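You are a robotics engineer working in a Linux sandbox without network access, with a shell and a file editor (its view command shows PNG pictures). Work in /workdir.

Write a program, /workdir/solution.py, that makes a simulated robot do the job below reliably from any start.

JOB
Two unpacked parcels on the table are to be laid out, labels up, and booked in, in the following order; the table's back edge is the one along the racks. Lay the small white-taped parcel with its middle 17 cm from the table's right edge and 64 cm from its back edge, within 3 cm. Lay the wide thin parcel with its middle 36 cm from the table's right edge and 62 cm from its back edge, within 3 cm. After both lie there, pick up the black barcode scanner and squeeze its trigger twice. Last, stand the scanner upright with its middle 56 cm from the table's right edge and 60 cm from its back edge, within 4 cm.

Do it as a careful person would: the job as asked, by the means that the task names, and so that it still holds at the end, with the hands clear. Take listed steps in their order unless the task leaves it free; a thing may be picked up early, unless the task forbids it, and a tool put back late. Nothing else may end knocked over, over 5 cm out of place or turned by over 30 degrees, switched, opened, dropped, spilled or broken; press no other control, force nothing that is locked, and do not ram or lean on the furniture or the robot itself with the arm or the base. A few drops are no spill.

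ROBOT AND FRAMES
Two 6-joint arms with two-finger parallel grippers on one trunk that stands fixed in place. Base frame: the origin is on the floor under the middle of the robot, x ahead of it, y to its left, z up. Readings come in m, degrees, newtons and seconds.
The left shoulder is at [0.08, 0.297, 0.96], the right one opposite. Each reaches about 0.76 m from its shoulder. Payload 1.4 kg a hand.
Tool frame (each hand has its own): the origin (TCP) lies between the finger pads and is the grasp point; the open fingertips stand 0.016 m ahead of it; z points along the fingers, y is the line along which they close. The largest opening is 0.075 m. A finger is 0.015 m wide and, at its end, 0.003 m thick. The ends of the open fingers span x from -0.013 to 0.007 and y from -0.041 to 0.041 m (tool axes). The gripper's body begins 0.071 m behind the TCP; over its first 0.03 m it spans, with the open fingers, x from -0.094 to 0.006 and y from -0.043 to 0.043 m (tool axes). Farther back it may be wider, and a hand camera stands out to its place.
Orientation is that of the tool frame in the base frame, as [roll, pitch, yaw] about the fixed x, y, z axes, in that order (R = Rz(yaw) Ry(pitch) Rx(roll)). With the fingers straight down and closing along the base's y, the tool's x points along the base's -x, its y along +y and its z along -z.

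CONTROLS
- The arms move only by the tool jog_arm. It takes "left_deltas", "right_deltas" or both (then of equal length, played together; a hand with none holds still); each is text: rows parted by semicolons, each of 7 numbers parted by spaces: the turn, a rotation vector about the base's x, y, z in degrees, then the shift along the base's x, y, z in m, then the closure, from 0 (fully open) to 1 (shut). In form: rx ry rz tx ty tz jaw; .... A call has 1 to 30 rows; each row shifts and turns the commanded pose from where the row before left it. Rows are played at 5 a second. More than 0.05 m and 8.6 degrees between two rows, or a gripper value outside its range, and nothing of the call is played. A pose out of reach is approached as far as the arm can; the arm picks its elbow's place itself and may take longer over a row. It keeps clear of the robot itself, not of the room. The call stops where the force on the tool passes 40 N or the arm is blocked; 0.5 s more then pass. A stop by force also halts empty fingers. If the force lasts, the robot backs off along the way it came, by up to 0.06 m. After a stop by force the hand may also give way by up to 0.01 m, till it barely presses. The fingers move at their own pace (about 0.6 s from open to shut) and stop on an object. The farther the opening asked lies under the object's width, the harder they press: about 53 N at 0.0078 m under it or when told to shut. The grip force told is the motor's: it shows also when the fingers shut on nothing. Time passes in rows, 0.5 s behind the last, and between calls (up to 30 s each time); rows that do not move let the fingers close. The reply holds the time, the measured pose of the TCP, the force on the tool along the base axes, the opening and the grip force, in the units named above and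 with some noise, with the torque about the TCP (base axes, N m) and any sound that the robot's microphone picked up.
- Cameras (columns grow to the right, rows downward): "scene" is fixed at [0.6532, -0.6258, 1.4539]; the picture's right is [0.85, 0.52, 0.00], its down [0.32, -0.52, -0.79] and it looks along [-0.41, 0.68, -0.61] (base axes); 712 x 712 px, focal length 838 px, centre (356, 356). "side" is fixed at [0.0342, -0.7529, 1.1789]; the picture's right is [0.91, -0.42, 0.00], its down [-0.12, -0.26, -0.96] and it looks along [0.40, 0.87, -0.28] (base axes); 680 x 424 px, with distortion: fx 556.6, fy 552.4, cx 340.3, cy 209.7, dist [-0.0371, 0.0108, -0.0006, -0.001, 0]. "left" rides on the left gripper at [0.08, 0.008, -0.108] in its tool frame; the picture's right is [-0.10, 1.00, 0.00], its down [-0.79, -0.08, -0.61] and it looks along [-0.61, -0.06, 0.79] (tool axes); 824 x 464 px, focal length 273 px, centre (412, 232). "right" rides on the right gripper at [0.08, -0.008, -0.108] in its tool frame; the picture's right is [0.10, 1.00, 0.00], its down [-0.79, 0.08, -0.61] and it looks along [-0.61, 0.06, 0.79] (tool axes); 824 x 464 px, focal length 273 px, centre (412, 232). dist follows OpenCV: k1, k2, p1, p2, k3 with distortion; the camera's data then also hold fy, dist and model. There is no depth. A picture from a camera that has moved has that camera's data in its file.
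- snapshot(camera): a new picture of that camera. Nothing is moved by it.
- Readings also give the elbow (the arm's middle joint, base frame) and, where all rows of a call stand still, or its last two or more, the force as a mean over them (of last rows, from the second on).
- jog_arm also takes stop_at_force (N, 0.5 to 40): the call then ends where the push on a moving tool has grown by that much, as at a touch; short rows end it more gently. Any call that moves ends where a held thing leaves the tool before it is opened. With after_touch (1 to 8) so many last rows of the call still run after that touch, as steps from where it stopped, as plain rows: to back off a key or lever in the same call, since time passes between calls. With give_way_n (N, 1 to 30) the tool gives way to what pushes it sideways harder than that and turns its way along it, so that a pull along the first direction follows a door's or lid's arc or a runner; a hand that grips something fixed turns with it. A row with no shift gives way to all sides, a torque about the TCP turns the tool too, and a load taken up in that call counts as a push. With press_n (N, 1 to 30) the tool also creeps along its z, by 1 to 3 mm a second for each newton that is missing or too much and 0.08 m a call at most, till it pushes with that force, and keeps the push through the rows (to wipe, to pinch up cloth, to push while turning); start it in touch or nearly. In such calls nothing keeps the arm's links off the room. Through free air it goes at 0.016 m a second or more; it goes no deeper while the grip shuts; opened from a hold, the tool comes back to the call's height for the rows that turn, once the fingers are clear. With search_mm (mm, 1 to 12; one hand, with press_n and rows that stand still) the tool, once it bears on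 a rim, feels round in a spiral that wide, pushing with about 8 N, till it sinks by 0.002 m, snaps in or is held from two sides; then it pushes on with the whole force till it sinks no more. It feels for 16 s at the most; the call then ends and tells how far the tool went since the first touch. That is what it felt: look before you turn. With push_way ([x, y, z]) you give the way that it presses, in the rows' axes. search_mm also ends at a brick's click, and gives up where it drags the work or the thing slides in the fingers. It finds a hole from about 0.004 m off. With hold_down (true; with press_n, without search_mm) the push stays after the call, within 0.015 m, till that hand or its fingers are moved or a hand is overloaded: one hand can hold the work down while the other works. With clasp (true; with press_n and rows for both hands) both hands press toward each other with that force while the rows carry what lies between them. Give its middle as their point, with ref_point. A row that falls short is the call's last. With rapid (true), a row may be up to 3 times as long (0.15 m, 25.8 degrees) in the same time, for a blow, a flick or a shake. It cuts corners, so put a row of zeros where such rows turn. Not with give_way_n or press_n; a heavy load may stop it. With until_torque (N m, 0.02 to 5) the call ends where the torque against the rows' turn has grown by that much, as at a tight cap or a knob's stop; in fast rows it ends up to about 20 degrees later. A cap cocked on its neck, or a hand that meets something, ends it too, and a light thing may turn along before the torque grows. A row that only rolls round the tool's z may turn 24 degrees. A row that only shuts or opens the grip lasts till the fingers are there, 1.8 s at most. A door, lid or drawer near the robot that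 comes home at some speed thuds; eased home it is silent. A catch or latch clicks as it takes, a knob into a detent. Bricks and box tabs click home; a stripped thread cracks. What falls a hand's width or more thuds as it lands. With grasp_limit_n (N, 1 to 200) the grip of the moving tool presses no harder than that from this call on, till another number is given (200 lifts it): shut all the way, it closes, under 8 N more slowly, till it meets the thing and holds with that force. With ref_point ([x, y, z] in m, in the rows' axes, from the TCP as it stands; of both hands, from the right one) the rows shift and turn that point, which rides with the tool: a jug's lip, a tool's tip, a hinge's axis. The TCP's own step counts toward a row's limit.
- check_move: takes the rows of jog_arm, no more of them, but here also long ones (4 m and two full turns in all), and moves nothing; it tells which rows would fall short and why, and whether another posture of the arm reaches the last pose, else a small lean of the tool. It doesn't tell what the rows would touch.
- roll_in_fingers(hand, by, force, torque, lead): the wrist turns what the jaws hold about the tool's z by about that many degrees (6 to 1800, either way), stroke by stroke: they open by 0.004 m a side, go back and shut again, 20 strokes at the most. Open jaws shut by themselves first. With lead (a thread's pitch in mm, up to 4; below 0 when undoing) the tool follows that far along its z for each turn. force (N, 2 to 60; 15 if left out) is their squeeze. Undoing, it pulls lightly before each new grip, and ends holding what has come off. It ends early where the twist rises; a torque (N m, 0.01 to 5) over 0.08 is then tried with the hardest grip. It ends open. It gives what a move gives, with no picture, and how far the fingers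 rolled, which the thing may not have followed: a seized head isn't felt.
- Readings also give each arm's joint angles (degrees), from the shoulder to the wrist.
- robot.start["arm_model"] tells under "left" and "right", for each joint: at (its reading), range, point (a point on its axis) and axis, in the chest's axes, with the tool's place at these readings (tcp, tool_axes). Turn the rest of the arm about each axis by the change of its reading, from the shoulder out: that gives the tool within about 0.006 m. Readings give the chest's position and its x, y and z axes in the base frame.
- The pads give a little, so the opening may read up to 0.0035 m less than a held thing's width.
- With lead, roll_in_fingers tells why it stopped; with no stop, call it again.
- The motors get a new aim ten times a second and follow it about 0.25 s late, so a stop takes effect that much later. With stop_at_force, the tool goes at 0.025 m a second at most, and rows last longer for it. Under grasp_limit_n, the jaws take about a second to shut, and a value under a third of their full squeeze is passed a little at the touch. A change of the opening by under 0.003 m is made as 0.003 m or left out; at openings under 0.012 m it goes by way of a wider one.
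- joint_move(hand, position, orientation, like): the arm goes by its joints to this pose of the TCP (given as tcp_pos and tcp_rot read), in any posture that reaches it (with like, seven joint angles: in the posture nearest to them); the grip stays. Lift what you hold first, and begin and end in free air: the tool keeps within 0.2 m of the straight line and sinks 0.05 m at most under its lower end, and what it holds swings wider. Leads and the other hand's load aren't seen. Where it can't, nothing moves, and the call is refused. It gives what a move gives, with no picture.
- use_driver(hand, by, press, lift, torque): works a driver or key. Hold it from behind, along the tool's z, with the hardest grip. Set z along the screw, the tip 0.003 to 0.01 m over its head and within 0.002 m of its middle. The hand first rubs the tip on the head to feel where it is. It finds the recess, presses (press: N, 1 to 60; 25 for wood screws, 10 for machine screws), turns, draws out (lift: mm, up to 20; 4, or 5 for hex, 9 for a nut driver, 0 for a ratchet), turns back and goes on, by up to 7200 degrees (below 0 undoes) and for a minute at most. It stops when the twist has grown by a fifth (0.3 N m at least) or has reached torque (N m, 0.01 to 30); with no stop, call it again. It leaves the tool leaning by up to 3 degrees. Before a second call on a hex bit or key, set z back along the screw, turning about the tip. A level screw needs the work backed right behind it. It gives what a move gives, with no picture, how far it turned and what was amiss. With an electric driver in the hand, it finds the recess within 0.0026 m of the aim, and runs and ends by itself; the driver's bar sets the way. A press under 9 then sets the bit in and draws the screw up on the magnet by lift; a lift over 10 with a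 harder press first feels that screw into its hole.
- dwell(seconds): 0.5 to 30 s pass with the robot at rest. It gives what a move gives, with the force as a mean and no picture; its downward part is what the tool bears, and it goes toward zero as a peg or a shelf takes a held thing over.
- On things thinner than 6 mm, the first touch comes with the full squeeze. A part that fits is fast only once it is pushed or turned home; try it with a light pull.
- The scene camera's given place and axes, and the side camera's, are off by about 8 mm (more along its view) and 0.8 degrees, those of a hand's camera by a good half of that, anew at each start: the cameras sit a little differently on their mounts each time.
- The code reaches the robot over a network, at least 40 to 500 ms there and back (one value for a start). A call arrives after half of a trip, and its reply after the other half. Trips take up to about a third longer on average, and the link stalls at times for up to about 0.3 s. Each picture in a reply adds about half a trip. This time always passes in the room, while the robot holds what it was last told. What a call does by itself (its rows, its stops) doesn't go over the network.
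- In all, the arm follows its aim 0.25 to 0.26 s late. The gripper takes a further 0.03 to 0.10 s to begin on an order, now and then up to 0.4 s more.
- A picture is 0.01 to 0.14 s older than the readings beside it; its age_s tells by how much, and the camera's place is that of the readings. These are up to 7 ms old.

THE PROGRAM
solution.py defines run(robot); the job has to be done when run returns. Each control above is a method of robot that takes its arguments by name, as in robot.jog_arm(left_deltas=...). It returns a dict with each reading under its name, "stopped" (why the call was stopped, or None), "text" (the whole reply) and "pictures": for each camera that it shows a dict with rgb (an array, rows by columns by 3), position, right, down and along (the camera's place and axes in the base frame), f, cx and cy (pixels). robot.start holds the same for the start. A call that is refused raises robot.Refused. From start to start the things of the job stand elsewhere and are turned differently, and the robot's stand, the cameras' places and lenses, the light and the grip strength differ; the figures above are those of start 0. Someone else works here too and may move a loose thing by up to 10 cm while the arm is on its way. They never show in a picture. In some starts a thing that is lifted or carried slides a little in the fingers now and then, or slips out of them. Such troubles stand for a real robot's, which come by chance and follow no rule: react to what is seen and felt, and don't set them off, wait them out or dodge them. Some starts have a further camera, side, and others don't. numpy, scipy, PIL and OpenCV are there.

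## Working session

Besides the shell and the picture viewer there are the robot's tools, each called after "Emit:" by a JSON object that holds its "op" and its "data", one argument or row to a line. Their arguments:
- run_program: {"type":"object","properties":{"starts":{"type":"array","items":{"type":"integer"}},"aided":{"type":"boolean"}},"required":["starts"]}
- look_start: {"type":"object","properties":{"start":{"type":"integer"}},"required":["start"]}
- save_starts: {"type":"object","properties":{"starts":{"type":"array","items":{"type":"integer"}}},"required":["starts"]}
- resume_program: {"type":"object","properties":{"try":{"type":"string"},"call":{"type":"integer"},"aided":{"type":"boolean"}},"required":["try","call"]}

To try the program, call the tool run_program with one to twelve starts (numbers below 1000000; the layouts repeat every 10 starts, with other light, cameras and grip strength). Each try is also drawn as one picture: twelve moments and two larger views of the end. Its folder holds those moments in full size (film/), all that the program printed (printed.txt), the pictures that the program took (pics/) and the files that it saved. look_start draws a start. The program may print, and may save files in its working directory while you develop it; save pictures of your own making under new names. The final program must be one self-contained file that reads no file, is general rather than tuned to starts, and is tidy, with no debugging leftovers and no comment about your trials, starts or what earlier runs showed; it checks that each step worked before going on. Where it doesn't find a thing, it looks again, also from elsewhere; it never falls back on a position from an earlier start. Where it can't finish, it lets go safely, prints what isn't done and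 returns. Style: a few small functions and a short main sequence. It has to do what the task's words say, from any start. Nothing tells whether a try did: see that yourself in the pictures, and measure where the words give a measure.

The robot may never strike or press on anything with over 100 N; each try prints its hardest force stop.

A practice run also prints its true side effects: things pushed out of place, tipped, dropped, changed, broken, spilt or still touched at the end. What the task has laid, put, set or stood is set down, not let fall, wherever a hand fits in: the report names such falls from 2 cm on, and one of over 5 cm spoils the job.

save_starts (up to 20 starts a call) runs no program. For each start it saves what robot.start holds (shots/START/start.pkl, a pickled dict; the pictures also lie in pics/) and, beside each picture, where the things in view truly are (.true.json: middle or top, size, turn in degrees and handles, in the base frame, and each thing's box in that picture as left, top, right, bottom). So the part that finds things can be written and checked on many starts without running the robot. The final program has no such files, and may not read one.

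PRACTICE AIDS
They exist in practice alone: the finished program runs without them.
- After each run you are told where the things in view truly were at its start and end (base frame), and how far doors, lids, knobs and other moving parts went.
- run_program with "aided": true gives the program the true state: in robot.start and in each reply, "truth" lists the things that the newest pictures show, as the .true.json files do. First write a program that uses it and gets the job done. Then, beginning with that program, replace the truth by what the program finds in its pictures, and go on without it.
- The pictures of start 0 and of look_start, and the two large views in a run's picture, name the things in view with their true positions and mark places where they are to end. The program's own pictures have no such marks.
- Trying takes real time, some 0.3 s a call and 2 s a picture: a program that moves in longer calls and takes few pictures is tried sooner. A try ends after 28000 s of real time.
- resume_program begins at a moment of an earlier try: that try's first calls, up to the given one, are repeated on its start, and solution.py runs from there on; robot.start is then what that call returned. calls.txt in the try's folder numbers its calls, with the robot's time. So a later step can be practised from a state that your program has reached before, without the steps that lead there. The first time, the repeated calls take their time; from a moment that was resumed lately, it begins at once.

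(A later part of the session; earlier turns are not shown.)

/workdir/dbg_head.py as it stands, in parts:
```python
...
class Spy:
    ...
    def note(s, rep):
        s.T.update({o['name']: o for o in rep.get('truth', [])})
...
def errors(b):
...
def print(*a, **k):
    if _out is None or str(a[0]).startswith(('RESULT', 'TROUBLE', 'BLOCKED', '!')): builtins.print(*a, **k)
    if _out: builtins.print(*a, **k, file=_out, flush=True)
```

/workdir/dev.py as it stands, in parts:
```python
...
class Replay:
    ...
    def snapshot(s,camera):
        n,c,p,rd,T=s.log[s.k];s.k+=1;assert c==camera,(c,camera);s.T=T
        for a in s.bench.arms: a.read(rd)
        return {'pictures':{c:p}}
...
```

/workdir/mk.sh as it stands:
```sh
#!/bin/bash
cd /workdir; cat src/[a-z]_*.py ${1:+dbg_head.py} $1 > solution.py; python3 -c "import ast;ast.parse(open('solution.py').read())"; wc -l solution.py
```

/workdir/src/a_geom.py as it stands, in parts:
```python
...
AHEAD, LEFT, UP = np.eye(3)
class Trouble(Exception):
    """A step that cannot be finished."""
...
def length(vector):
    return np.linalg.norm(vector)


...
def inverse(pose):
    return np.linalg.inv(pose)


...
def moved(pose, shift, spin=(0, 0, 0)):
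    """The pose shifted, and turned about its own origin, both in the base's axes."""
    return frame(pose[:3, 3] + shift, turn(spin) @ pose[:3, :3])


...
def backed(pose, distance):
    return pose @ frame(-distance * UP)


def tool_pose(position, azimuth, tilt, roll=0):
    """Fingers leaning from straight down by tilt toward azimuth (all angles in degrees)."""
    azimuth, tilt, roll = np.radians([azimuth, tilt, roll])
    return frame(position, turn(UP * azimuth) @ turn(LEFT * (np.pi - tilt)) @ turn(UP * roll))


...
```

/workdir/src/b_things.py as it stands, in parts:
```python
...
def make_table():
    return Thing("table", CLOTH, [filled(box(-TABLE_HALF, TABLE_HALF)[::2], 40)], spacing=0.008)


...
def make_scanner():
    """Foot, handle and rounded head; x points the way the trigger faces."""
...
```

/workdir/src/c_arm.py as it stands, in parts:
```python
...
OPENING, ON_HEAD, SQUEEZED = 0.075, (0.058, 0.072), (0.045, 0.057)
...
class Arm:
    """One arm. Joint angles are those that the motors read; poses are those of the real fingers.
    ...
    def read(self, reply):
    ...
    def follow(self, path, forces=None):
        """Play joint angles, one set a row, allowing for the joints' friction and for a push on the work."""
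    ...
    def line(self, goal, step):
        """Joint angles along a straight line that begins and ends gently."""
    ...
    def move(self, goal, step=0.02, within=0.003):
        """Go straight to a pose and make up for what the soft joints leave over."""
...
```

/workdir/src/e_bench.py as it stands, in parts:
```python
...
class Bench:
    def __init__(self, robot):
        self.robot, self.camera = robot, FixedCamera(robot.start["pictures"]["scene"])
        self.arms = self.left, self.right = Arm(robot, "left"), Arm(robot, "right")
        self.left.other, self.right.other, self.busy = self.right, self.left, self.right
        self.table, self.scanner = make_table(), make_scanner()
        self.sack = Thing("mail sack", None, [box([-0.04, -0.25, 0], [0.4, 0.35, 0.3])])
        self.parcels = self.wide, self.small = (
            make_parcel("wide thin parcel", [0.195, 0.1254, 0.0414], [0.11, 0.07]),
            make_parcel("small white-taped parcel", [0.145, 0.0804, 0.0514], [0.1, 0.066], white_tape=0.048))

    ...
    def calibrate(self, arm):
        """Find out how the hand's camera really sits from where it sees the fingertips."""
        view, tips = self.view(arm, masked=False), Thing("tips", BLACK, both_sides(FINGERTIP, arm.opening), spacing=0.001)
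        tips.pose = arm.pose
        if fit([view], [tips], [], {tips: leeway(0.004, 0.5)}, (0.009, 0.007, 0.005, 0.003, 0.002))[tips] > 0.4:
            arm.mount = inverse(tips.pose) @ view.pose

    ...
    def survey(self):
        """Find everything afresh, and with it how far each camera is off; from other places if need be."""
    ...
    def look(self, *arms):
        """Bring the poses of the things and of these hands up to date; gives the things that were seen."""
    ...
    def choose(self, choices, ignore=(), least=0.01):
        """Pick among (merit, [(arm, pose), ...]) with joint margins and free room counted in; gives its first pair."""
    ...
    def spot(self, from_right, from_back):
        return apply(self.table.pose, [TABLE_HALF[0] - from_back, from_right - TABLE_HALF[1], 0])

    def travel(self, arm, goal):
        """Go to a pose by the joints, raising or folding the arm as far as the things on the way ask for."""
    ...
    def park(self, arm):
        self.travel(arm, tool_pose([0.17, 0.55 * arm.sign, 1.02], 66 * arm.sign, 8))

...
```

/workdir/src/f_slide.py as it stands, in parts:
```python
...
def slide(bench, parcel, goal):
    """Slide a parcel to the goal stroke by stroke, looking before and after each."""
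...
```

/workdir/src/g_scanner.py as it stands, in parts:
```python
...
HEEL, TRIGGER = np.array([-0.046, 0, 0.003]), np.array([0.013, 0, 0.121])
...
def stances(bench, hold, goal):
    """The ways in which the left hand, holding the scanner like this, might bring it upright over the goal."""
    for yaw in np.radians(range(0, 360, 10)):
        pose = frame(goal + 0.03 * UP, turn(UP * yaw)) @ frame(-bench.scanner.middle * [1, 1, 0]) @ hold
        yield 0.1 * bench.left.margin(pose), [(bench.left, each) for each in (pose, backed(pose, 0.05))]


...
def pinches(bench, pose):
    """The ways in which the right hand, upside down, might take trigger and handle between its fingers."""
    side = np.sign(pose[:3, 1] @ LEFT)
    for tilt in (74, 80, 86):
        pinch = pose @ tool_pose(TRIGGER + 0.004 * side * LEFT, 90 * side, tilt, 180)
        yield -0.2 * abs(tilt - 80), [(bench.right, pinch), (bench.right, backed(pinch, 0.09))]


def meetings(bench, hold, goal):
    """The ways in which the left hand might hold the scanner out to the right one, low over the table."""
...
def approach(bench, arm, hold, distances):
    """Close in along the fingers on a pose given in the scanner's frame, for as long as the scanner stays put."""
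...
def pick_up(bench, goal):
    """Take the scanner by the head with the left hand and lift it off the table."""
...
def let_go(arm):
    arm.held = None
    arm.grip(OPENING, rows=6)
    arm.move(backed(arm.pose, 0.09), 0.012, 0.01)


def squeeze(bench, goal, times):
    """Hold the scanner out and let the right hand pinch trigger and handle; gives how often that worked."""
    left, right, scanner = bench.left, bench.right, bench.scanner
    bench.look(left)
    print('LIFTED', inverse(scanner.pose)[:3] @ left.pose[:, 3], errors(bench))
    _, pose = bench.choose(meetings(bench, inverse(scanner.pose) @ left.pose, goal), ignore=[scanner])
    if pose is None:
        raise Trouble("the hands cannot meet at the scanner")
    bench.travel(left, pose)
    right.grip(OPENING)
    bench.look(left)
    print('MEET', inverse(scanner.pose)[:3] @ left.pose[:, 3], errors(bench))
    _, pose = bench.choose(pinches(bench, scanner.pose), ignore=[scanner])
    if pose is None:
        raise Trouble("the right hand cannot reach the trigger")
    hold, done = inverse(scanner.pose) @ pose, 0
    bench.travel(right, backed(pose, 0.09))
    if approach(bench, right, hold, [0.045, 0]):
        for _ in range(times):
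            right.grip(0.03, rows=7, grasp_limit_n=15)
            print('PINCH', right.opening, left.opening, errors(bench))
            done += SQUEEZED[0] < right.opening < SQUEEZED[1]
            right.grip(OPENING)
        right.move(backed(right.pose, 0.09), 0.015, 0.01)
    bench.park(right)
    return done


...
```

Emit:
{"op": "run_program", "data": {
  "starts": [3,5,6,9,11,12,14,18],
  "aided": true
}}

```text
start 3: the program ran to its end; ended at 327 s after 167 calls; force stops 0; side effects: none; picture: runs/018_start3/film.png
truly, at the start (base frame, m): slim white-taped parcel middle [0.548, -0.072, 0.777], turned 0.0 degrees; sorting table middle [0.774, 0.22, 0.375], turned -90.0 degrees; thin flat parcel middle [0.46, 0.068, 0.772], turned 0.0 degrees; barcode scanner middle [0.555, 0.222, 0.846], turned -178.0 degrees; barcode scanner trigger middle [0.554, 0.255, 0.875], turned to -0.0 degrees (shut 0.0, open 12.0)
truly, at the end (base frame, m): slim white-taped parcel middle [0.546, -0.244, 0.777], turned -2.0 degrees; sorting table middle [0.774, 0.22, 0.375], turned -90.0 degrees; thin flat parcel middle [0.561, -0.05, 0.772], turned 0.0 degrees; barcode scanner middle [0.581, 0.145, 0.846], turned 70.0 degrees; barcode scanner trigger middle [0.612, 0.133, 0.875], turned to -0.0 degrees (shut 0.0, open 12.0)
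truly, parts that move: barcode scanner trigger turns from 0 (shut) to 12 (open) degrees: -0 at the start, -0 to 12 on the way, -0 at the end
RESULT 2 [array([4., 1.]), array([-1.,  5.]), array([-1., -0.])] 27.74011603

start 5: the program ran to its end; ended at 357 s after 153 calls; force stops 0; side effects: none; picture: runs/018_start5/film.png
truly, at the start (base frame, m): slim white-taped parcel middle [0.456, -0.145, 0.777], turned 0.0 degrees; sorting table middle [0.774, 0.17, 0.375], turned -90.0 degrees; thin flat parcel middle [0.556, 0.11, 0.772], turned 0.0 degrees; barcode scanner middle [0.518, 0.32, 0.846], turned -171.0 degrees; barcode scanner trigger middle [0.513, 0.353, 0.875], turned to -0.0 degrees (shut 0.0, open 12.0)
truly, at the end (base frame, m): slim white-taped parcel middle [0.545, -0.281, 0.777], turned 0.0 degrees; sorting table middle [0.774, 0.17, 0.375], turned -90.0 degrees; thin flat parcel middle [0.563, -0.093, 0.772], turned -1.0 degrees; barcode scanner middle [0.582, 0.1, 0.846], turned 69.0 degrees; barcode scanner trigger middle [0.613, 0.088, 0.875], turned to -0.0 degrees (shut 0.0, open 12.0)
truly, parts that move: barcode scanner trigger turns from 0 (shut) to 12 (open) degrees: -0 at the start, -0 to 12 on the way, -0 at the end
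RESULT 2 [array([ 3., 14.]), array([ 1., 12.]), array([-0.,  5.])] 28.608475434

start 6: the program ran to its end; ended at 246 s after 134 calls; force stops 0; side effects: none; picture: runs/018_start6/film.png
truly, at the start (base frame, m): slim white-taped parcel middle [0.514, -0.131, 0.777], turned 0.0 degrees; sorting table middle [0.674, 0.22, 0.375], turned -90.0 degrees; thin flat parcel middle [0.486, 0.039, 0.772], turned 0.0 degrees; barcode scanner middle [0.488, 0.39, 0.846], turned 20.0 degrees; barcode scanner trigger middle [0.499, 0.358, 0.875], turned to -0.0 degrees (shut 0.0, open 12.0)
truly, at the end (base frame, m): slim white-taped parcel middle [0.447, -0.238, 0.777], turned 0.0 degrees; sorting table middle [0.674, 0.22, 0.375], turned -90.0 degrees; thin flat parcel middle [0.467, -0.051, 0.772], turned 0.0 degrees; barcode scanner middle [0.482, 0.148, 0.846], turned 71.0 degrees; barcode scanner trigger middle [0.514, 0.137, 0.875], turned to -0.0 degrees (shut 0.0, open 12.0)
truly, parts that move: barcode scanner trigger turns from 0 (shut) to 12 (open) degrees: -0 at the start, -0 to 12 on the way, -0 at the end
RESULT 2 [array([5., 7.]), array([5., 4.]), array([-0.,  3.])] 25.647828906

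start 9: the program ran to its end; ended at 296 s after 159 calls; force stops 0; side effects: none; picture: runs/018_start9/film.png
truly, at the start (base frame, m): slim white-taped parcel middle [0.369, -0.039, 0.777], turned 0.0 degrees; sorting table middle [0.674, 0.22, 0.375], turned -90.0 degrees; thin flat parcel middle [0.362, 0.089, 0.772], turned 0.0 degrees; barcode scanner middle [0.448, 0.437, 0.846], turned 18.0 degrees; barcode scanner trigger middle [0.458, 0.405, 0.875], turned to -0.0 degrees (shut 0.0, open 12.0)
truly, at the end (base frame, m): slim white-taped parcel middle [0.452, -0.249, 0.777], turned -2.0 degrees; sorting table middle [0.674, 0.22, 0.375], turned -90.0 degrees; thin flat parcel middle [0.466, -0.047, 0.772], turned 0.0 degrees; barcode scanner middle [0.484, 0.147, 0.846], turned 69.0 degrees; barcode scanner trigger middle [0.515, 0.135, 0.875], turned to -0.0 degrees (shut 0.0, open 12.0)
truly, parts that move: barcode scanner trigger turns from 0 (shut) to 12 (open) degrees: -0 at the start, -0 to 12 on the way, -0 at the end
RESULT 2 [array([10., -4.]), array([4., 8.]), array([2., 2.])] 35.59778455

start 11: the program ran to its end; ended at 227 s after 124 calls; force stops 0; side effects: none; picture: runs/018_start11/film.png
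truly, at the start (base frame, m): slim white-taped parcel middle [0.403, -0.161, 0.777], turned 0.0 degrees; sorting table middle [0.724, 0.22, 0.375], turned -90.0 degrees; thin flat parcel middle [0.432, 0.045, 0.772], turned 0.0 degrees; barcode scanner middle [0.452, 0.193, 0.846], turned -173.0 degrees; barcode scanner trigger middle [0.448, 0.226, 0.875], turned to -0.0 degrees (shut 0.0, open 12.0)
truly, at the end (base frame, m): slim white-taped parcel middle [0.497, -0.24, 0.777], turned 0.0 degrees; sorting table middle [0.724, 0.22, 0.375], turned -90.0 degrees; thin flat parcel middle [0.523, -0.055, 0.772], turned -1.0 degrees; barcode scanner middle [0.532, 0.149, 0.846], turned -110.0 degrees; barcode scanner trigger middle [0.501, 0.16, 0.875], turned to -0.0 degrees (shut 0.0, open 12.0)
truly, parts that move: barcode scanner trigger turns from 0 (shut) to 12 (open) degrees: -0 at the start, -0 to 12 on the way, -0 at the end
RESULT 2 [array([5., 5.]), array([11.,  0.]), array([0., 4.])] 23.766684916000003

start 12: the program ran to its end; ended at 242 s after 128 calls; force stops 0; side effects: none; picture: runs/018_start12/film.png
truly, at the start (base frame, m): slim white-taped parcel middle [0.485, -0.134, 0.777], turned 0.0 degrees; sorting table middle [0.774, 0.22, 0.375], turned -90.0 degrees; thin flat parcel middle [0.551, 0.136, 0.772], turned 0.0 degrees; barcode scanner middle [0.634, 0.361, 0.846], turned -72.0 degrees; barcode scanner trigger middle [0.602, 0.35, 0.875], turned to -0.0 degrees (shut 0.0, open 12.0)
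truly, at the end (base frame, m): slim white-taped parcel middle [0.546, -0.248, 0.777], turned -1.0 degrees; sorting table middle [0.774, 0.22, 0.375], turned -90.0 degrees; thin flat parcel middle [0.559, -0.059, 0.772], turned -2.0 degrees; barcode scanner middle [0.582, 0.142, 0.846], turned -108.0 degrees; barcode scanner trigger middle [0.55, 0.152, 0.875], turned to -0.0 degrees (shut 0.0, open 12.0)
truly, parts that move: barcode scanner trigger turns from 0 (shut) to 12 (open) degrees: -0 at the start, -0 to 12 on the way, -0 at the end
BLOCKED right None ["right hand out of reach, approached as far as the arm can: row 1 (row 1: the arm can't take that pose from this posture; short by 0.0 m and 3.0 degrees)"]
RESULT 2 [array([ 4., -3.]), array([-3., -4.]), array([-0., -3.])] 23.949274085

start 14: the program ran to its end; ended at 183 s after 89 calls; force stops 0; side effects: none; picture: runs/018_start14/film.png
truly, at the start (base frame, m): slim white-taped parcel middle [0.342, 0.032, 0.777], turned 0.0 degrees; sorting table middle [0.674, 0.22, 0.375], turned -90.0 degrees; thin flat parcel middle [0.45, 0.159, 0.772], turned 0.0 degrees; barcode scanner middle [0.494, 0.279, 0.846], turned 95.0 degrees; barcode scanner trigger middle [0.527, 0.282, 0.875], turned to -0.0 degrees (shut 0.0, open 12.0)
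truly, at the end (base frame, m): slim white-taped parcel middle [0.447, -0.252, 0.777], turned -2.0 degrees; sorting table middle [0.674, 0.22, 0.375], turned -90.0 degrees; thin flat parcel middle [0.466, -0.048, 0.772], turned -1.0 degrees; barcode scanner middle [0.519, 0.277, 0.846], turned 94.0 degrees; barcode scanner trigger middle [0.553, 0.279, 0.875], turned to -0.0 degrees (shut 0.0, open 12.0); woven sack middle [0.786, 0.252, 1.113]
truly, parts that move: barcode scanner trigger turns from 0 (shut) to 12 (open) degrees: -0 at the start, -0 to -0 on the way, -0 at the end
BLOCKED left stopped in row 8 (left hand): the held thing left the tool; the commanded pose is now the measured one []
TROUBLE the scanner has slipped out of the fingers

start 18: the program ran to its end; ended at 242 s after 123 calls; force stops 0; side effects: none; picture: runs/018_start18/film.png
truly, at the start (base frame, m): slim white-taped parcel middle [0.506, -0.173, 0.777], turned 0.0 degrees; sorting table middle [0.724, 0.17, 0.375], turned -90.0 degrees; thin flat parcel middle [0.43, 0.091, 0.772], turned 0.0 degrees; barcode scanner middle [0.385, 0.253, 0.846], turned 48.0 degrees; barcode scanner trigger middle [0.41, 0.231, 0.875], turned to -0.0 degrees (shut 0.0, open 12.0)
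truly, at the end (base frame, m): slim white-taped parcel middle [0.504, -0.294, 0.777], turned -1.0 degrees; sorting table middle [0.724, 0.17, 0.375], turned -90.0 degrees; thin flat parcel middle [0.517, -0.093, 0.772], turned -2.0 degrees; barcode scanner middle [0.53, 0.098, 0.846], turned 70.0 degrees; barcode scanner trigger middle [0.562, 0.086, 0.875], turned to -0.0 degrees (shut 0.0, open 12.0)
truly, parts that move: barcode scanner trigger turns from 0 (shut) to 12 (open) degrees: -0 at the start, -0 to 12 on the way, -0 at the end
RESULT 2 [array([12.,  1.]), array([ 5., 12.]), array([-2.,  3.])] 24.573588108
```

```bash
cd /workdir && tail -8 runs/018_start14/full.txt | cut -c1-200; tail -5 runs/018_start14/calls.txt | cut -c1-400; ls runs/018_start14 runs/018_start14/film; grep -h "LIFTED\|MEET\|STAND\|PINCH\|DOWN" runs/018_start{3,5,6,9,11,12,18}/full.txt | cut -c1-34 | paste - - - - - - -; grep -B3 -A3 BLOCKED runs/018_start12/full.txt | cut -c1-150
```

```text
   look  0.72 0.61 0.61 [0.71 0.95 0.85 0.93]
   near left 0.045 [ 0.0002 -0.0094 -0.0932] [ 1.1 -0.7  0.5 -0.4 -2.2 -4.4][-1  8 -3] e2/0.4 wide [-1  6] -0.1 | small [-2  6] 0.3 | scanner [1 6] 0.4 | table [1 7] -0.2
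   look  0.72 0.61 0.62 [0.76 0.94 0.84 0.92]
   near left 0 [-0.0022  0.0007 -0.0445] [ 1.1 -0.6  0.5 -0.5 -2.3 -4.5][-1  9 -3] e0/0.2 wide [-1  6] -0.2 | small [-2  6] 0.3 | scanner [1 6] 0.5 | table [1 7] -0.2
GRASP [-5. 19. 12. 23.  8. -3.] [ 1.1 -0.6  0.5 -0.5 -2.3 -4.5][-1  9 -3] e0/0.2 wide [-1  6] -0.2 | small [-2  6] 0.3 | scanner [1 6] 0.5 | table [1 7] -0.2
   opening 0.0658
BLOCKED left stopped in row 8 (left hand): the held thing left the tool; the commanded pose is now the measured one []
TROUBLE the scanner has slipped out of the fingers
85 173.7 s snapshot
86 176.2 s jog_arm
87 177.1 s jog_arm
88 179.7 s jog_arm
89 182.8 s jog_arm
runs/018_start14:
calls.txt
film
film.png
full.txt
log.pkl
pics
printed.txt
solution.py

runs/018_start14/film:
00_0s.png
01_22s.png
02_30s.png
03_64s.png
04_79s.png
05_93s.png
06_102s.png
07_118s.png
08_135s.png
09_151s.png
10_169s.png
11_183s.png
LIFTED [0.0189 0.0004 0.171 ] wide	MEET [0.0182 0.0005 0.1711] wide [	PINCH 0.0531 0.0656 wide [-3  1] 0	PINCH 0.0518 0.0656 wide [-3  1] 0	STAND [0.0182 0.0004 0.1712] wide 	STAND [0.0188 0.0005 0.1709] wide 	DOWN [0.5758 0.1477 0.7453] wide [
LIFTED [0.0184 0.0009 0.1736] wide	MEET [0.0174 0.0008 0.1739] wide [	PINCH 0.0526 0.0655 wide [-3  5] 0	PINCH 0.0519 0.0655 wide [-3  5] 0	STAND [0.0171 0.0008 0.1741] wide 	STAND [0.0183 0.0009 0.1737] wide 	DOWN [0.5757 0.1064 0.7463] wide [
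LIFTED [ 0.0207 -0.0003  0.1713] w	MEET [ 0.0203 -0.0002  0.1714] wid	PINCH 0.0536 0.0656 wide [ 1 -4] -	PINCH 0.0532 0.0656 wide [ 1 -4] -	STAND [ 0.0204 -0.0002  0.1716] wi	STAND [0.0202 0.0001 0.1718] wide 	DOWN [0.4842 0.1432 0.7462] wide [
LIFTED [0.02   0.0002 0.1732] wide	MEET [0.0173 0.0001 0.1753] wide [	PINCH 0.0537 0.0656 wide [-11   0]	PINCH 0.0534 0.0656 wide [-11   0]	STAND [0.0169 0.0001 0.1757] wide 	STAND [0.0193 0.0002 0.1742] wide 	DOWN [0.4675 0.1489 0.7463] wide [
LIFTED [ 0.0182 -0.0004  0.1714] w	MEET [ 0.0221 -0.0009  0.1705] wid	PINCH 0.054 0.0657 wide [2 5] 0.5 	PINCH 0.0543 0.0657 wide [2 5] 0.5	STAND [ 0.0218 -0.001   0.1701] wi	STAND [ 0.0191 -0.0002  0.1684] wi	DOWN [0.5315 0.1552 0.7474] wide [
LIFTED [0.018  0.0002 0.1718] wide	MEET [0.0181 0.0002 0.1717] wide [	PINCH 0.0551 0.0656 wide [-2 -2] -	PINCH 0.0527 0.0656 wide [-2 -2] -	STAND [ 0.0209 -0.0002  0.1739] wi	STAND [ 0.0223 -0.0008  0.1752] wi	DOWN [0.5852 0.1425 0.7473] wide [
LIFTED [0.0208 0.0002 0.1706] wide	MEET [0.0202 0.     0.1707] wide [	PINCH 0.0536 0.0657 wide [ 3 -5] 0	PINCH 0.0524 0.0657 wide [ 3 -5] 0	STAND [0.0201 0.     0.1708] wide 	STAND [0.0212 0.0002 0.1704] wide 	DOWN [0.5288 0.0926 0.7469] wide [
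   look  0.68 0.54 [0.55 0.83 0.88 0.84]
   near right 0 [-0.0023 -0.0008 -0.0422] [-2.   0.2  0.8  3.   0.7 -0.6][8 9 1] e3/0.5 wide [-2 -2] -1.6 | small [-8 -3] -1.8 | scanner [ 4 -1] 5.0 |
PINCH 0.0551 0.0656 wide [-2 -2] -1.6 | small [-8 -3] -1.8 | scanner [ 4 -1] 4.8 | table [  6 -11] -1.7
BLOCKED right None ["right hand out of reach, approached as far as the arm can: row 1 (row 1: the arm can't take that pose from this posture; short by
PINCH 0.0527 0.0656 wide [-2 -2] -1.6 | small [-8 -3] -1.8 | scanner [ 4 -1] 4.8 | table [  6 -11] -1.7
   look  0.68 0.54 [0.74 0.84 0.88 0.82]
STAND [ 0.0209 -0.0002  0.1739] wide [-2 -2] -1.6 | small [-8 -3] -1.8 | scanner [4 1] 4.5 | table [  6 -11] -1.7
```

```bash
cd /workdir && python3 - <<'E'
p='src/g_scanner.py';s=open(p).read()
a=s.index('def squeeze(');
s=s[:a]+'''def squeeze(bench, goal):
    """Hold the scanner out and let the right hand pinch trigger and handle until that has been done twice."""
    left, right, scanner = bench.left, bench.right, bench.scanner
    bench.look(left)
    print('LIFTED', inverse(scanner.pose)[:3] @ left.pose[:, 3], errors(bench))
    _, pose = bench.choose(meetings(bench, inverse(scanner.pose) @ left.pose, goal), ignore=[scanner])
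    if pose is None:
        raise Trouble("the hands cannot meet at the scanner")
    bench.travel(left, pose)
    right.grip(OPENING)
    for _ in range(4):
        bench.look(left)
        print('MEET', inverse(scanner.pose)[:3] @ left.pose[:, 3], errors(bench))
        _, pose = bench.choose(pinches(bench, scanner.pose), ignore=[scanner])
        if pose is None:
            raise Trouble("the right hand cannot reach the trigger")
        bench.travel(right, backed(pose, 0.09))
        if approach(bench, right, inverse(scanner.pose) @ pose, [0.045, 0]):
            while bench.squeezes < 2 and pinch(right):
                bench.squeezes += 1
            right.move(backed(right.pose, 0.09), 0.015, 0.01)
        if bench.squeezes == 2:
            return bench.park(right)
    raise Trouble("the trigger cannot be squeezed")


def pinch(arm):
    """Shut and open the fingers once; gives whether they stopped on handle and trigger, with the trigger in."""
    arm.grip(0.03, rows=7, grasp_limit_n=15)
    width = arm.opening
    print('PINCH', arm.opening, np.degrees(arm.q).round())
    arm.grip(OPENING)
    return SQUEEZED[0] < width < SQUEEZED[1]


def stand(bench, goal):
    """Set the scanner down upright on the goal."""
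    arm, scanner = bench.left, bench.scanner
    for _ in range(2):
        bench.look(arm)
        print('STAND', inverse(scanner.pose)[:3] @ arm.pose[:, 3], errors(bench))
        _, pose = bench.choose(stances(bench, inverse(scanner.pose) @ arm.pose, goal))
        if pose is None:
            raise Trouble("the left hand cannot stand the scanner on its place")
        bench.travel(arm, pose)
    arm.move(moved(pose, -0.02 * UP), 0.01)
    touch = arm.line(moved(pose, -0.034 * UP), 0.004)
    arm.follow(touch + touch[-1:] * 4, np.r_[np.zeros(len(touch)), 1, 2, 3, 3][:, None] * -UP)
    print('DOWN', scanner.pose[:3, 3], errors(bench))
    let_go(arm)
'''
s=s.replace('''        pinch = pose @ tool_pose(TRIGGER + 0.004 * side * LEFT, 90 * side, tilt, 180)
        yield -0.2 * abs(tilt - 80), [(bench.right, pinch), (bench.right, backed(pinch, 0.09))]''','''        hand = pose @ tool_pose(TRIGGER + 0.004 * side * LEFT, 90 * side, tilt, 180)
        yield -0.2 * abs(tilt - 80), [(bench.right, hand), (bench.right, backed(hand, 0.09))]''')
open(p,'w').write(s)
p='src/e_bench.py';s=open(p).read()
s=s.replace('''        self.table, self.scanner = make_table(), make_scanner()
''','''        self.table, self.scanner, self.squeezes = make_table(), make_scanner(), 0
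''')
open(p,'w').write(s)
E
cat > src/h_main.py <<'E'


# ---------------------------------------------------------------- the job

SMALL_PLACE, WIDE_PLACE, SCANNER_PLACE = (0.17, 0.64), (0.36, 0.62), (0.56, 0.60)


def is_at(bench, thing, place, within):
    return thing.pose is not None and length((bench.spot(*place) - thing.place)[:2]) < within


def open_steps(bench):
    done = {"lay the small parcel": is_at(bench, bench.small, SMALL_PLACE, 0.02),
            "lay the wide parcel": is_at(bench, bench.wide, WIDE_PLACE, 0.02),
            "squeeze the trigger twice": bench.squeezes == 2,
            "stand the scanner on its place": is_at(bench, bench.scanner, SCANNER_PLACE, 0.028)}
    return [step for step in done if not done[step]]


def work(bench):
    """Do the open steps in their order."""
    for parcel, place in ((bench.small, SMALL_PLACE), (bench.wide, WIDE_PLACE)):
        if not is_at(bench, parcel, place, 0.02):
            slide(bench, parcel, bench.spot(*place))
    if open_steps(bench) and not open_steps(bench)[0].startswith("lay"):
        goal = bench.spot(*SCANNER_PLACE)
        pick_up(bench, goal)
        if bench.squeezes < 2:
            squeeze(bench, goal)
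        stand(bench, goal)


def withdraw(bench):
    """After a trouble: get the hands away from the things, and set down what is held."""
    for arm in (bench.right, bench.left):
        if arm.held:
            stand(bench, bench.spot(*SCANNER_PLACE))
        elif not arm.parked:
            arm.move(backed(arm.pose, 0.05), within=0.01)
        bench.park(arm)


def run(robot):
    bench = Bench(robot)
    for arm in bench.arms:
        arm.move(moved(arm.pose, UP * (1.02 - arm.pose[2, 3])), within=0.01)
        bench.park(arm)
        bench.calibrate(arm)
    for _ in range(6):
        try:
            bench.survey()
            if not open_steps(bench):
                break
            work(bench)
        except Trouble as trouble:
            print("TROUBLE", trouble)
            withdraw(bench)
    for arm in bench.arms:
        bench.park(arm)
    print("RESULT", open_steps(bench))
E
cat > x6.py <<'E'
_run=run
def run(robot):
    robot=Spy(robot);old=Arm.grip;seen=[]
    def grip(self,opening,*a,**k):
        old(self,opening,*a,**k)
        if self.side=='right' and self.other.held and not self.parked:
            robot._r.snapshot(camera='right');robot.note(robot._r.snapshot(camera='right'));seen.append(robot.T['barcode scanner trigger'].get('now'))
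    Arm.grip=grip
    try: _run(robot)
    except Trouble as e: print('TROUBLE out',e)
    finally:
        pickle.dump(robot.log,open('log.pkl','wb'));print('! trigger',seen)
E
./mk.sh x6.py
```

```text
1077 solution.py
```

Emit:
{"op": "run_program", "data": {
  "starts": [14,20,21,22,23,24,25,26,27,28],
  "aided": true
}}

```text
start 14: the program ran to its end; ended at 321 s after 156 calls; force stops 0; side effects: none; picture: runs/019_start14/film.png
truly, at the start (base frame, m): slim white-taped parcel middle [0.342, 0.032, 0.777], turned 0.0 degrees; sorting table middle [0.674, 0.22, 0.375], turned -90.0 degrees; thin flat parcel middle [0.45, 0.159, 0.772], turned 0.0 degrees; barcode scanner middle [0.494, 0.279, 0.846], turned 95.0 degrees; barcode scanner trigger middle [0.527, 0.282, 0.875], turned to -0.0 degrees (shut 0.0, open 12.0)
truly, at the end (base frame, m): slim white-taped parcel middle [0.452, -0.248, 0.777], turned -1.0 degrees; sorting table middle [0.674, 0.22, 0.375], turned -90.0 degrees; thin flat parcel middle [0.469, -0.052, 0.772], turned -12.0 degrees; barcode scanner middle [0.481, 0.148, 0.846], turned 70.0 degrees; barcode scanner trigger middle [0.513, 0.136, 0.875], turned to -0.0 degrees (shut 0.0, open 12.0)
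truly, parts that move: barcode scanner trigger turns from 0 (shut) to 12 (open) degrees: -0 at the start, -0 to 12 on the way, -0 at the end
RESULT []
! trigger [12.0, -0.0, 12.0, -0.0]

start 20: the program ran to its end; ended at 332 s after 160 calls; force stops 0; side effects: none; picture: runs/019_start20/film.png
truly, at the start (base frame, m): slim white-taped parcel middle [0.489, 0.018, 0.777], turned 0.0 degrees; sorting table middle [0.674, 0.27, 0.375], turned -90.0 degrees; thin flat parcel middle [0.434, 0.138, 0.772], turned 0.0 degrees; barcode scanner middle [0.449, 0.277, 0.846], turned -79.0 degrees; barcode scanner trigger middle [0.416, 0.27, 0.875], turned to -0.0 degrees (shut 0.0, open 12.0)
truly, at the end (base frame, m): slim white-taped parcel middle [0.452, -0.19, 0.777], turned -1.0 degrees; sorting table middle [0.674, 0.27, 0.375], turned -90.0 degrees; thin flat parcel middle [0.464, 0.007, 0.772], turned -1.0 degrees; barcode scanner middle [0.483, 0.192, 0.846], turned -101.0 degrees; barcode scanner trigger middle [0.45, 0.199, 0.875], turned to -0.0 degrees (shut 0.0, open 12.0)
truly, parts that move: barcode scanner trigger turns from 0 (shut) to 12 (open) degrees: -0 at the start, -0 to 12 on the way, -0 at the end
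RESULT []
! trigger [12.0, -0.0, 12.0, -0.0]

start 21: the program ran to its end; ended at 268 s after 135 calls; force stops 0; side effects: none; picture: runs/019_start21/film.png
truly, at the start (base frame, m): slim white-taped parcel middle [0.403, -0.161, 0.777], turned 0.0 degrees; sorting table middle [0.724, 0.22, 0.375], turned -90.0 degrees; thin flat parcel middle [0.432, 0.045, 0.772], turned 0.0 degrees; barcode scanner middle [0.452, 0.193, 0.846], turned -173.0 degrees; barcode scanner trigger middle [0.448, 0.226, 0.875], turned to -0.0 degrees (shut 0.0, open 12.0)
truly, at the end (base frame, m): slim white-taped parcel middle [0.505, -0.244, 0.777], turned -1.0 degrees; sorting table middle [0.724, 0.22, 0.375], turned -90.0 degrees; thin flat parcel middle [0.507, -0.042, 0.772], turned 0.0 degrees; barcode scanner middle [0.534, 0.147, 0.846], turned -110.0 degrees; barcode scanner trigger middle [0.502, 0.158, 0.875], turned to -0.0 degrees (shut 0.0, open 12.0)
truly, parts that move: barcode scanner trigger turns from 0 (shut) to 12 (open) degrees: -0 at the start, -0 to 12 on the way, -0 at the end
RESULT []
! trigger [12.0, -0.0, 12.0, -0.0]

start 22: the program ran to its end; ended at 313 s after 148 calls; force stops 0; side effects: none; picture: runs/019_start22/film.png
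truly, at the start (base frame, m): slim white-taped parcel middle [0.485, -0.134, 0.777], turned 0.0 degrees; sorting table middle [0.774, 0.22, 0.375], turned -90.0 degrees; thin flat parcel middle [0.551, 0.136, 0.772], turned 0.0 degrees; barcode scanner middle [0.634, 0.361, 0.846], turned -72.0 degrees; barcode scanner trigger middle [0.602, 0.35, 0.875], turned to -0.0 degrees (shut 0.0, open 12.0)
truly, at the end (base frame, m): slim white-taped parcel middle [0.547, -0.245, 0.777], turned -1.0 degrees; sorting table middle [0.774, 0.22, 0.375], turned -90.0 degrees; thin flat parcel middle [0.561, -0.055, 0.772], turned -2.0 degrees; barcode scanner middle [0.582, 0.149, 0.846], turned -110.0 degrees; barcode scanner trigger middle [0.551, 0.16, 0.875], turned to -0.0 degrees (shut 0.0, open 12.0)
truly, parts that move: barcode scanner trigger turns from 0 (shut) to 12 (open) degrees: -0 at the start, -0 to 12 on the way, -0 at the end
BLOCKED right None ["right hand out of reach, approached as far as the arm can: row 1 (row 1: the arm can't take that pose from this posture; short by 0.0 m and 3.0 degrees)"]
RESULT []
! trigger [12.0, -0.0, 12.0, -0.0]

start 23: the program ran to its end; ended at 422 s after 184 calls; force stops 0; side effects: none; picture: runs/019_start23/film.png
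truly, at the start (base frame, m): slim white-taped parcel middle [0.548, -0.072, 0.777], turned 0.0 degrees; sorting table middle [0.774, 0.22, 0.375], turned -90.0 degrees; thin flat parcel middle [0.46, 0.068, 0.772], turned 0.0 degrees; barcode scanner middle [0.555, 0.222, 0.846], turned -178.0 degrees; barcode scanner trigger middle [0.554, 0.255, 0.875], turned to -0.0 degrees (shut 0.0, open 12.0)
truly, at the end (base frame, m): slim white-taped parcel middle [0.544, -0.248, 0.777], turned 0.0 degrees; sorting table middle [0.774, 0.22, 0.375], turned -90.0 degrees; thin flat parcel middle [0.565, -0.045, 0.772], turned 1.0 degrees; barcode scanner middle [0.583, 0.146, 0.846], turned 70.0 degrees; barcode scanner trigger middle [0.615, 0.134, 0.875], turned to -0.0 degrees (shut 0.0, open 12.0)
truly, parts that move: barcode scanner trigger turns from 0 (shut) to 12 (open) degrees: -0 at the start, -0 to 12 on the way, -0 at the end
RESULT []
! trigger [12.0, -0.0, 12.0, -0.0]

start 24: the program ran to its end; ended at 305 s after 158 calls; force stops 0; side effects: none; picture: runs/019_start24/film.png
truly, at the start (base frame, m): slim white-taped parcel middle [0.342, 0.032, 0.777], turned 0.0 degrees; sorting table middle [0.674, 0.22, 0.375], turned -90.0 degrees; thin flat parcel middle [0.45, 0.159, 0.772], turned 0.0 degrees; barcode scanner middle [0.494, 0.279, 0.846], turned 95.0 degrees; barcode scanner trigger middle [0.527, 0.282, 0.875], turned to -0.0 degrees (shut 0.0, open 12.0)
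truly, at the end (base frame, m): slim white-taped parcel middle [0.452, -0.25, 0.777], turned -2.0 degrees; sorting table middle [0.674, 0.22, 0.375], turned -90.0 degrees; thin flat parcel middle [0.469, -0.042, 0.772], turned 1.0 degrees; barcode scanner middle [0.483, 0.148, 0.846], turned 70.0 degrees; barcode scanner trigger middle [0.515, 0.136, 0.875], turned to -0.0 degrees (shut 0.0, open 12.0)
truly, parts that move: barcode scanner trigger turns from 0 (shut) to 12 (open) degrees: -0 at the start, -0 to 12 on the way, -0 at the end
RESULT []
! trigger [12.0, -0.0, 12.0, -0.0]

start 25: the program ran to its end; ended at 342 s after 168 calls; force stops 0; side effects: none; picture: runs/019_start25/film.png
truly, at the start (base frame, m): slim white-taped parcel middle [0.456, -0.145, 0.777], turned 0.0 degrees; sorting table middle [0.774, 0.17, 0.375], turned -90.0 degrees; thin flat parcel middle [0.556, 0.11, 0.772], turned 0.0 degrees; barcode scanner middle [0.518, 0.32, 0.846], turned -171.0 degrees; barcode scanner trigger middle [0.513, 0.353, 0.875], turned to -0.0 degrees (shut 0.0, open 12.0)
truly, at the end (base frame, m): slim white-taped parcel middle [0.545, -0.282, 0.777], turned -1.0 degrees; sorting table middle [0.774, 0.17, 0.375], turned -90.0 degrees; thin flat parcel middle [0.564, -0.103, 0.772], turned -2.0 degrees; barcode scanner middle [0.579, 0.1, 0.846], turned 70.0 degrees; barcode scanner trigger middle [0.611, 0.088, 0.875], turned to -0.0 degrees (shut 0.0, open 12.0)
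truly, parts that move: barcode scanner trigger turns from 0 (shut) to 12 (open) degrees: -0 at the start, -0 to 12 on the way, -0 at the end
RESULT []
! trigger [12.0, -0.0, 12.0, -0.0]

start 26: the program ran to its end; ended at 309 s after 157 calls; force stops 0; side effects: none; picture: runs/019_start26/film.png
truly, at the start (base frame, m): slim white-taped parcel middle [0.514, -0.131, 0.777], turned 0.0 degrees; sorting table middle [0.674, 0.22, 0.375], turned -90.0 degrees; thin flat parcel middle [0.486, 0.039, 0.772], turned 0.0 degrees; barcode scanner middle [0.488, 0.39, 0.846], turned 20.0 degrees; barcode scanner trigger middle [0.499, 0.358, 0.875], turned to -0.0 degrees (shut 0.0, open 12.0)
truly, at the end (base frame, m): slim white-taped parcel middle [0.444, -0.244, 0.777], turned 0.0 degrees; sorting table middle [0.674, 0.22, 0.375], turned -90.0 degrees; thin flat parcel middle [0.468, -0.046, 0.772], turned 0.0 degrees; barcode scanner middle [0.482, 0.149, 0.846], turned 71.0 degrees; barcode scanner trigger middle [0.513, 0.138, 0.875], turned to -0.0 degrees (shut 0.0, open 12.0)
truly, parts that move: barcode scanner trigger turns from 0 (shut) to 12 (open) degrees: -0 at the start, -0 to 12 on the way, -0 at the end
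RESULT []
! trigger [12.0, -0.0, 12.0, -0.0]

start 27: the program ran to its end; ended at 726 s after 385 calls; force stops 2, the hardest at 40 N; side effects: none; picture: runs/019_start27/film.png
truly, at the start (base frame, m): slim white-taped parcel middle [0.472, 0.011, 0.777], turned 0.0 degrees; sorting table middle [0.724, 0.22, 0.375], turned -90.0 degrees; thin flat parcel middle [0.544, 0.16, 0.772], turned 0.0 degrees; barcode scanner middle [0.504, 0.288, 0.846], turned 86.0 degrees; barcode scanner trigger middle [0.537, 0.285, 0.875], turned to -0.0 degrees (shut 0.0, open 12.0)
truly, at the end (base frame, m): slim white-taped parcel middle [0.502, -0.242, 0.777], turned -1.0 degrees; sorting table middle [0.724, 0.22, 0.375], turned -90.0 degrees; thin flat parcel middle [0.515, -0.042, 0.772], turned -3.0 degrees; barcode scanner middle [0.533, 0.151, 0.846], turned 71.0 degrees; barcode scanner trigger middle [0.565, 0.14, 0.875], turned to -0.0 degrees (shut 0.0, open 12.0)
truly, parts that move: barcode scanner trigger turns from 0 (shut) to 12 (open) degrees: -0 at the start, -0 to 12 on the way, -0 at the end
BLOCKED right stopped in row 13 (right hand): the force on the tool passed its limit at 40 N (the readings are from after the stop); the commanded pose is now the measured one []
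TROUBLE the wide thin parcel does not come to its place
BLOCKED right stopped in row 13 (right hand): the force on the tool passed its limit at 40 N (the readings are from after the stop); the commanded pose is now the measured one []
RESULT []
! trigger [12.0, -0.0, 12.0, -0.0]

start 28: the program ran to its end; ended at 285 s after 140 calls; force stops 0; side effects: none; picture: runs/019_start28/film.png
truly, at the start (base frame, m): slim white-taped parcel middle [0.506, -0.173, 0.777], turned 0.0 degrees; sorting table middle [0.724, 0.17, 0.375], turned -90.0 degrees; thin flat parcel middle [0.43, 0.091, 0.772], turned 0.0 degrees; barcode scanner middle [0.385, 0.253, 0.846], turned 48.0 degrees; barcode scanner trigger middle [0.41, 0.231, 0.875], turned to -0.0 degrees (shut 0.0, open 12.0)
truly, at the end (base frame, m): slim white-taped parcel middle [0.504, -0.294, 0.777], turned -1.0 degrees; sorting table middle [0.724, 0.17, 0.375], turned -90.0 degrees; thin flat parcel middle [0.518, -0.095, 0.772], turned -1.0 degrees; barcode scanner middle [0.528, 0.097, 0.846], turned 69.0 degrees; barcode scanner trigger middle [0.559, 0.085, 0.875], turned to -0.0 degrees (shut 0.0, open 12.0)
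truly, parts that move: barcode scanner trigger turns from 0 (shut) to 12 (open) degrees: -0 at the start, -0 to 12 on the way, -0 at the end
RESULT []
! trigger [12.0, -0.0, 12.0, -0.0]
```

```bash
cd /workdir && grep -v "look\|near" runs/019_start27/full.txt | sed -E 's/wide \[.*//' | cut -c1-130 | tr -s ' ' | awk '/STROKE/{printf "\n"} {printf "%s ", $0}' | cut -c1-200 | head -34; for n in 14 20 21 22 23 24 25 26 28; do echo -n "$n:$(grep -c STROKE runs/019_start$n/full.txt) "; done
```

```text
SURVEY 1.14 0.66 [0.87 0.9 0.89 0.9 ] 
STROKE small right [ 0.012 -0.1596] [ 41. 44. -27. 52. -4. 7.] [-0.8 0.1 0.5 -1. 0.2 1.9][-5 -6 -1] e3/0.4  push 8  moved [ 0.0189 -0.15 ]  
STROKE small right [-0.0002 -0.1079] [24. 30. -5. 42. -3. 5.] [-0.6 -0. 0.5 -0.9 0.3 2. ][-4 -6 -1] e1/0.1  push 8  moved [ 0.0103 -0.1037]  
STROKE wide right [-0.026 -0.1579] [ 41. 52. -19. 11. -1. 89.] [-0.8 0.3 0.2 -0.4 0.1 2. ][-5 -5 -2] e1/1.3  push 5.2  moved [-0.0003 -0.0035]  
STROKE wide right [-0.0263 -0.1578] [ 41. 51. -17. 9. -0. 89.] [-0.8 0.4 0.5 -0.5 -0.1 1.9][-5 -3 0] e1/0.7  push 5.2  moved [-0.0007 -0.0022]  
STROKE wide right [-0.026 -0.1579] [ 41. 51. -16. 9. -0. 89.] [-0.8 0.4 0.6 -0.6 -0.3 1.8][-5 -3 1] e0/0.4  push 5.3  moved [-0.0001 -0.0004]  
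STROKE wide right [-0.026 -0.1579] [ 41. 51. -16. 9. -0. 89.] [-0.8 0.4 0.7 -0.7 -0.3 1.8][-5 -2 1] e1/0.4  push 5.3  moved [-0.0004 -0.0018]  
STROKE wide right [-0.0259 -0.1579] [ 40. 50. -16. 9. -0. 89.] [-0.8 0.4 0.7 -0.7 -0.4 1.8][-6 -2 2] e1/0.4  push 5.3  moved [-0.001 -0.0042]  
STROKE wide right [-0.0257 -0.1579] [ 50. 52. -18. 10. -7. -84.] [-0.9 0.4 0.9 -0.7 0.2 1.7][-5 -1 2] e2/1.5  push 5.5  moved [-0.0006 -0.001 ]  
STROKE wide right [-0.0253 -0.158 ] [ 51. 52. -18. 11. -9. -84.] [-1.1 0.4 0.9 -0.7 0.7 1.6][-5 -2 2] e1/1.1  push 5.5  moved [-0.0001 -0.0004]  
STROKE wide right [-0.0253 -0.158 ] [ 51. 51. -17. 10. -9. -84.] [-1.1 0.3 1. -0.7 1. 1.6][-4 -2 2] e1/0.8  push 5.5 BLOCKED right stopped in row 13 (right hand): the force on the tool passed its limi
STROKE wide right [-0.0253 -0.158 ] [ 44. 52. -25. 17. 10. -58.] [-1.1 0.4 0.9 -0.7 1.1 1.7][-5 -2 2] e1/0.3  push 5.4  moved [ 0.0002 -0. ]  
STROKE wide right [-0.0255 -0.158 ] [ 44. 51. -23. 15. 10. -58.] [-1.2 0.6 0.7 -0.6 1.2 1.8][-4 -2 3] e1/0.2  push 5.5  moved [-0.0005 -0.002 ]  
STROKE wide right [-0.0254 -0.158 ] [ 43. 52. -24. 16. -3. 45.] [-1. 0.7 0.5 -0.5 0.9 1.8][-5 -3 2] e4/1.3  push 5.5  moved [ 0.0005 -0.0011]  
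STROKE wide right [-0.0259 -0.1579] [ 42. 52. -24. 16. -2. 45.] [-0.9 0.7 0.4 -0.6 0.5 1.8][-5 -3 2] e3/0.9  push 5.5  moved [-0.0002 -0.0013]  TROUBLE the wide thin parcel does not come to its place 
STROKE wide right [-0.0251 -0.158 ] [ 42. 52. -24. 17. -1. 44.] [-0.9 0.6 0.6 -1. 0.2 1.8][-5 -4 2] e2/0.8  push 5.6  moved [ 0.0007 -0.0027]  
STROKE wide right [-0.026 -0.1579] [ 42. 51. -23. 15. -2. 45.] [-0.8 0.6 0.7 -1.1 -0. 1.9][-6 -4 2] e2/0.7  push 5.5  moved [-0. -0.0003]  
STROKE wide right [-0.026 -0.1579] [ 41. 51. -23. 15. -2. 45.] [-0.7 0.6 0.7 -1.1 -0.2 2. ][-6 -4 2] e2/0.5  push 5.5  moved [-0.0006 -0.0019]  
STROKE wide right [-0.0258 -0.1579] [ 41. 51. -23. 15. -1. 45.] [-0.7 0.6 0.7 -1.2 -0.3 2.1][-6 -4 2] e2/0.7  push 5.5  moved [-0.0001 -0.0007]  
STROKE wide right [-0.0258 -0.1579] [ 41. 51. -22. 14. -2. 45.] [-0.5 0.6 0.7 -1.2 -0.4 2.1][-6 -4 3] e2/0.3  push 5.6 BLOCKED right stopped in row 13 (right hand): the force on the tool passed its li
STROKE wide right [-0.0257 -0.1579] [ 39. 53. -27. 26. -0. 89.] [-0.5 0.6 0.7 -1.2 -0.5 2. ][-6 -4 3] e1/0.7  push 5.6  moved [-0.0219 -0.1488]  
STROKE wide right [-0.0092 -0.04 ] [ 33. 53. -42. 57. -0. -1.] [-0.7 0.6 0.4 -1. -0.5 2.2][-7 -4 2] e2/0.6  push 8  moved [-0.0048 -0.0264]  GRASP [-1. 19. 11. 19. -2. 3.] [-0.4 0.8 0.2 0.8 0.4 -1. ][
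14:4 20:4 21:2 22:3 23:4 24:4 25:3 26:2 28:3 
```

```bash
cd /workdir && cat > st.py <<'E'
import re,glob,sys,numpy as np,collections
S=collections.defaultdict(list)
for f in sorted(sum((glob.glob(f'runs/{p}_*/full.txt') for p in sys.argv[1:]),[])):
    t=open(f).read()
    for m in re.finditer(r'STROKE (\w+) +(\w+) \[([^\]]*)\] \[([^\]]*)\].*?push ([\d.]+).*?moved \[([^\]]*)\]',t,re.S):
        sh,q,mv=(np.array(m[k].split(),float) for k in(3,4,6));tilt=np.degrees(np.arccos(np.sin(np.radians(q[1:4].sum()))*np.cos(np.radians(q[4]))))
        S[(m[1],m[2],int(round((tilt-22)/8)*8+22))].append(f"{mv@sh/(sh@sh):.2f}"+(f"({m[5]})" if m[5]!='8' else '')+('s' if np.hypot(*sh)<.05 else ''))
for k in sorted(S): print(k,' '.join(S[k]))
E
python3 st.py 017 018 019
```

```text
('small', 'right', 14) 0.99 1.03 0.96 1.01 0.95 1.02
('small', 'right', 22) 0.95 0.87s 0.87 1.03 0.93 0.97 0.90 1.03 0.54s 0.98 0.94 0.95 0.78s 1.02 0.90 0.99 1.05 0.94(7.9) 0.81 1.03 0.96 0.66s 1.02 0.96 0.94 0.96 0.95
('small', 'right', 30) 0.99
('wide', 'left', 30) 0.97 0.97s 0.98 0.96s
('wide', 'left', 38) 0.70 0.05s 0.82 0.98
('wide', 'left', 46) 0.78 0.04s 0.85 0.96
('wide', 'right', 14) 0.85 1.00 0.78
('wide', 'right', 22) 0.87 1.22 0.48s 1.02 0.94 0.78 0.88 0.91 0.88 0.81s 0.82(7.3) 0.33s 0.86 1.34 1.01 0.87 0.65s 0.95 0.83
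('wide', 'right', 30) 0.92 0.97(6.3) 0.60s 1.18(6.3) 0.92(6.2)
('wide', 'right', 38) 0.94(5.6)
('wide', 'right', 46) 0.02(5.2) 0.01(5.2) 0.00(5.3) 0.01(5.3) 0.03(5.3) 0.01(5.5) 0.00(5.5) 0.01(5.5) -0.00(5.4) 0.01(5.5) 0.01(5.5) 0.01(5.5) 0.02(5.6) 0.00(5.5) 0.01(5.5) 0.00(5.5) 0.02(5.6)
```

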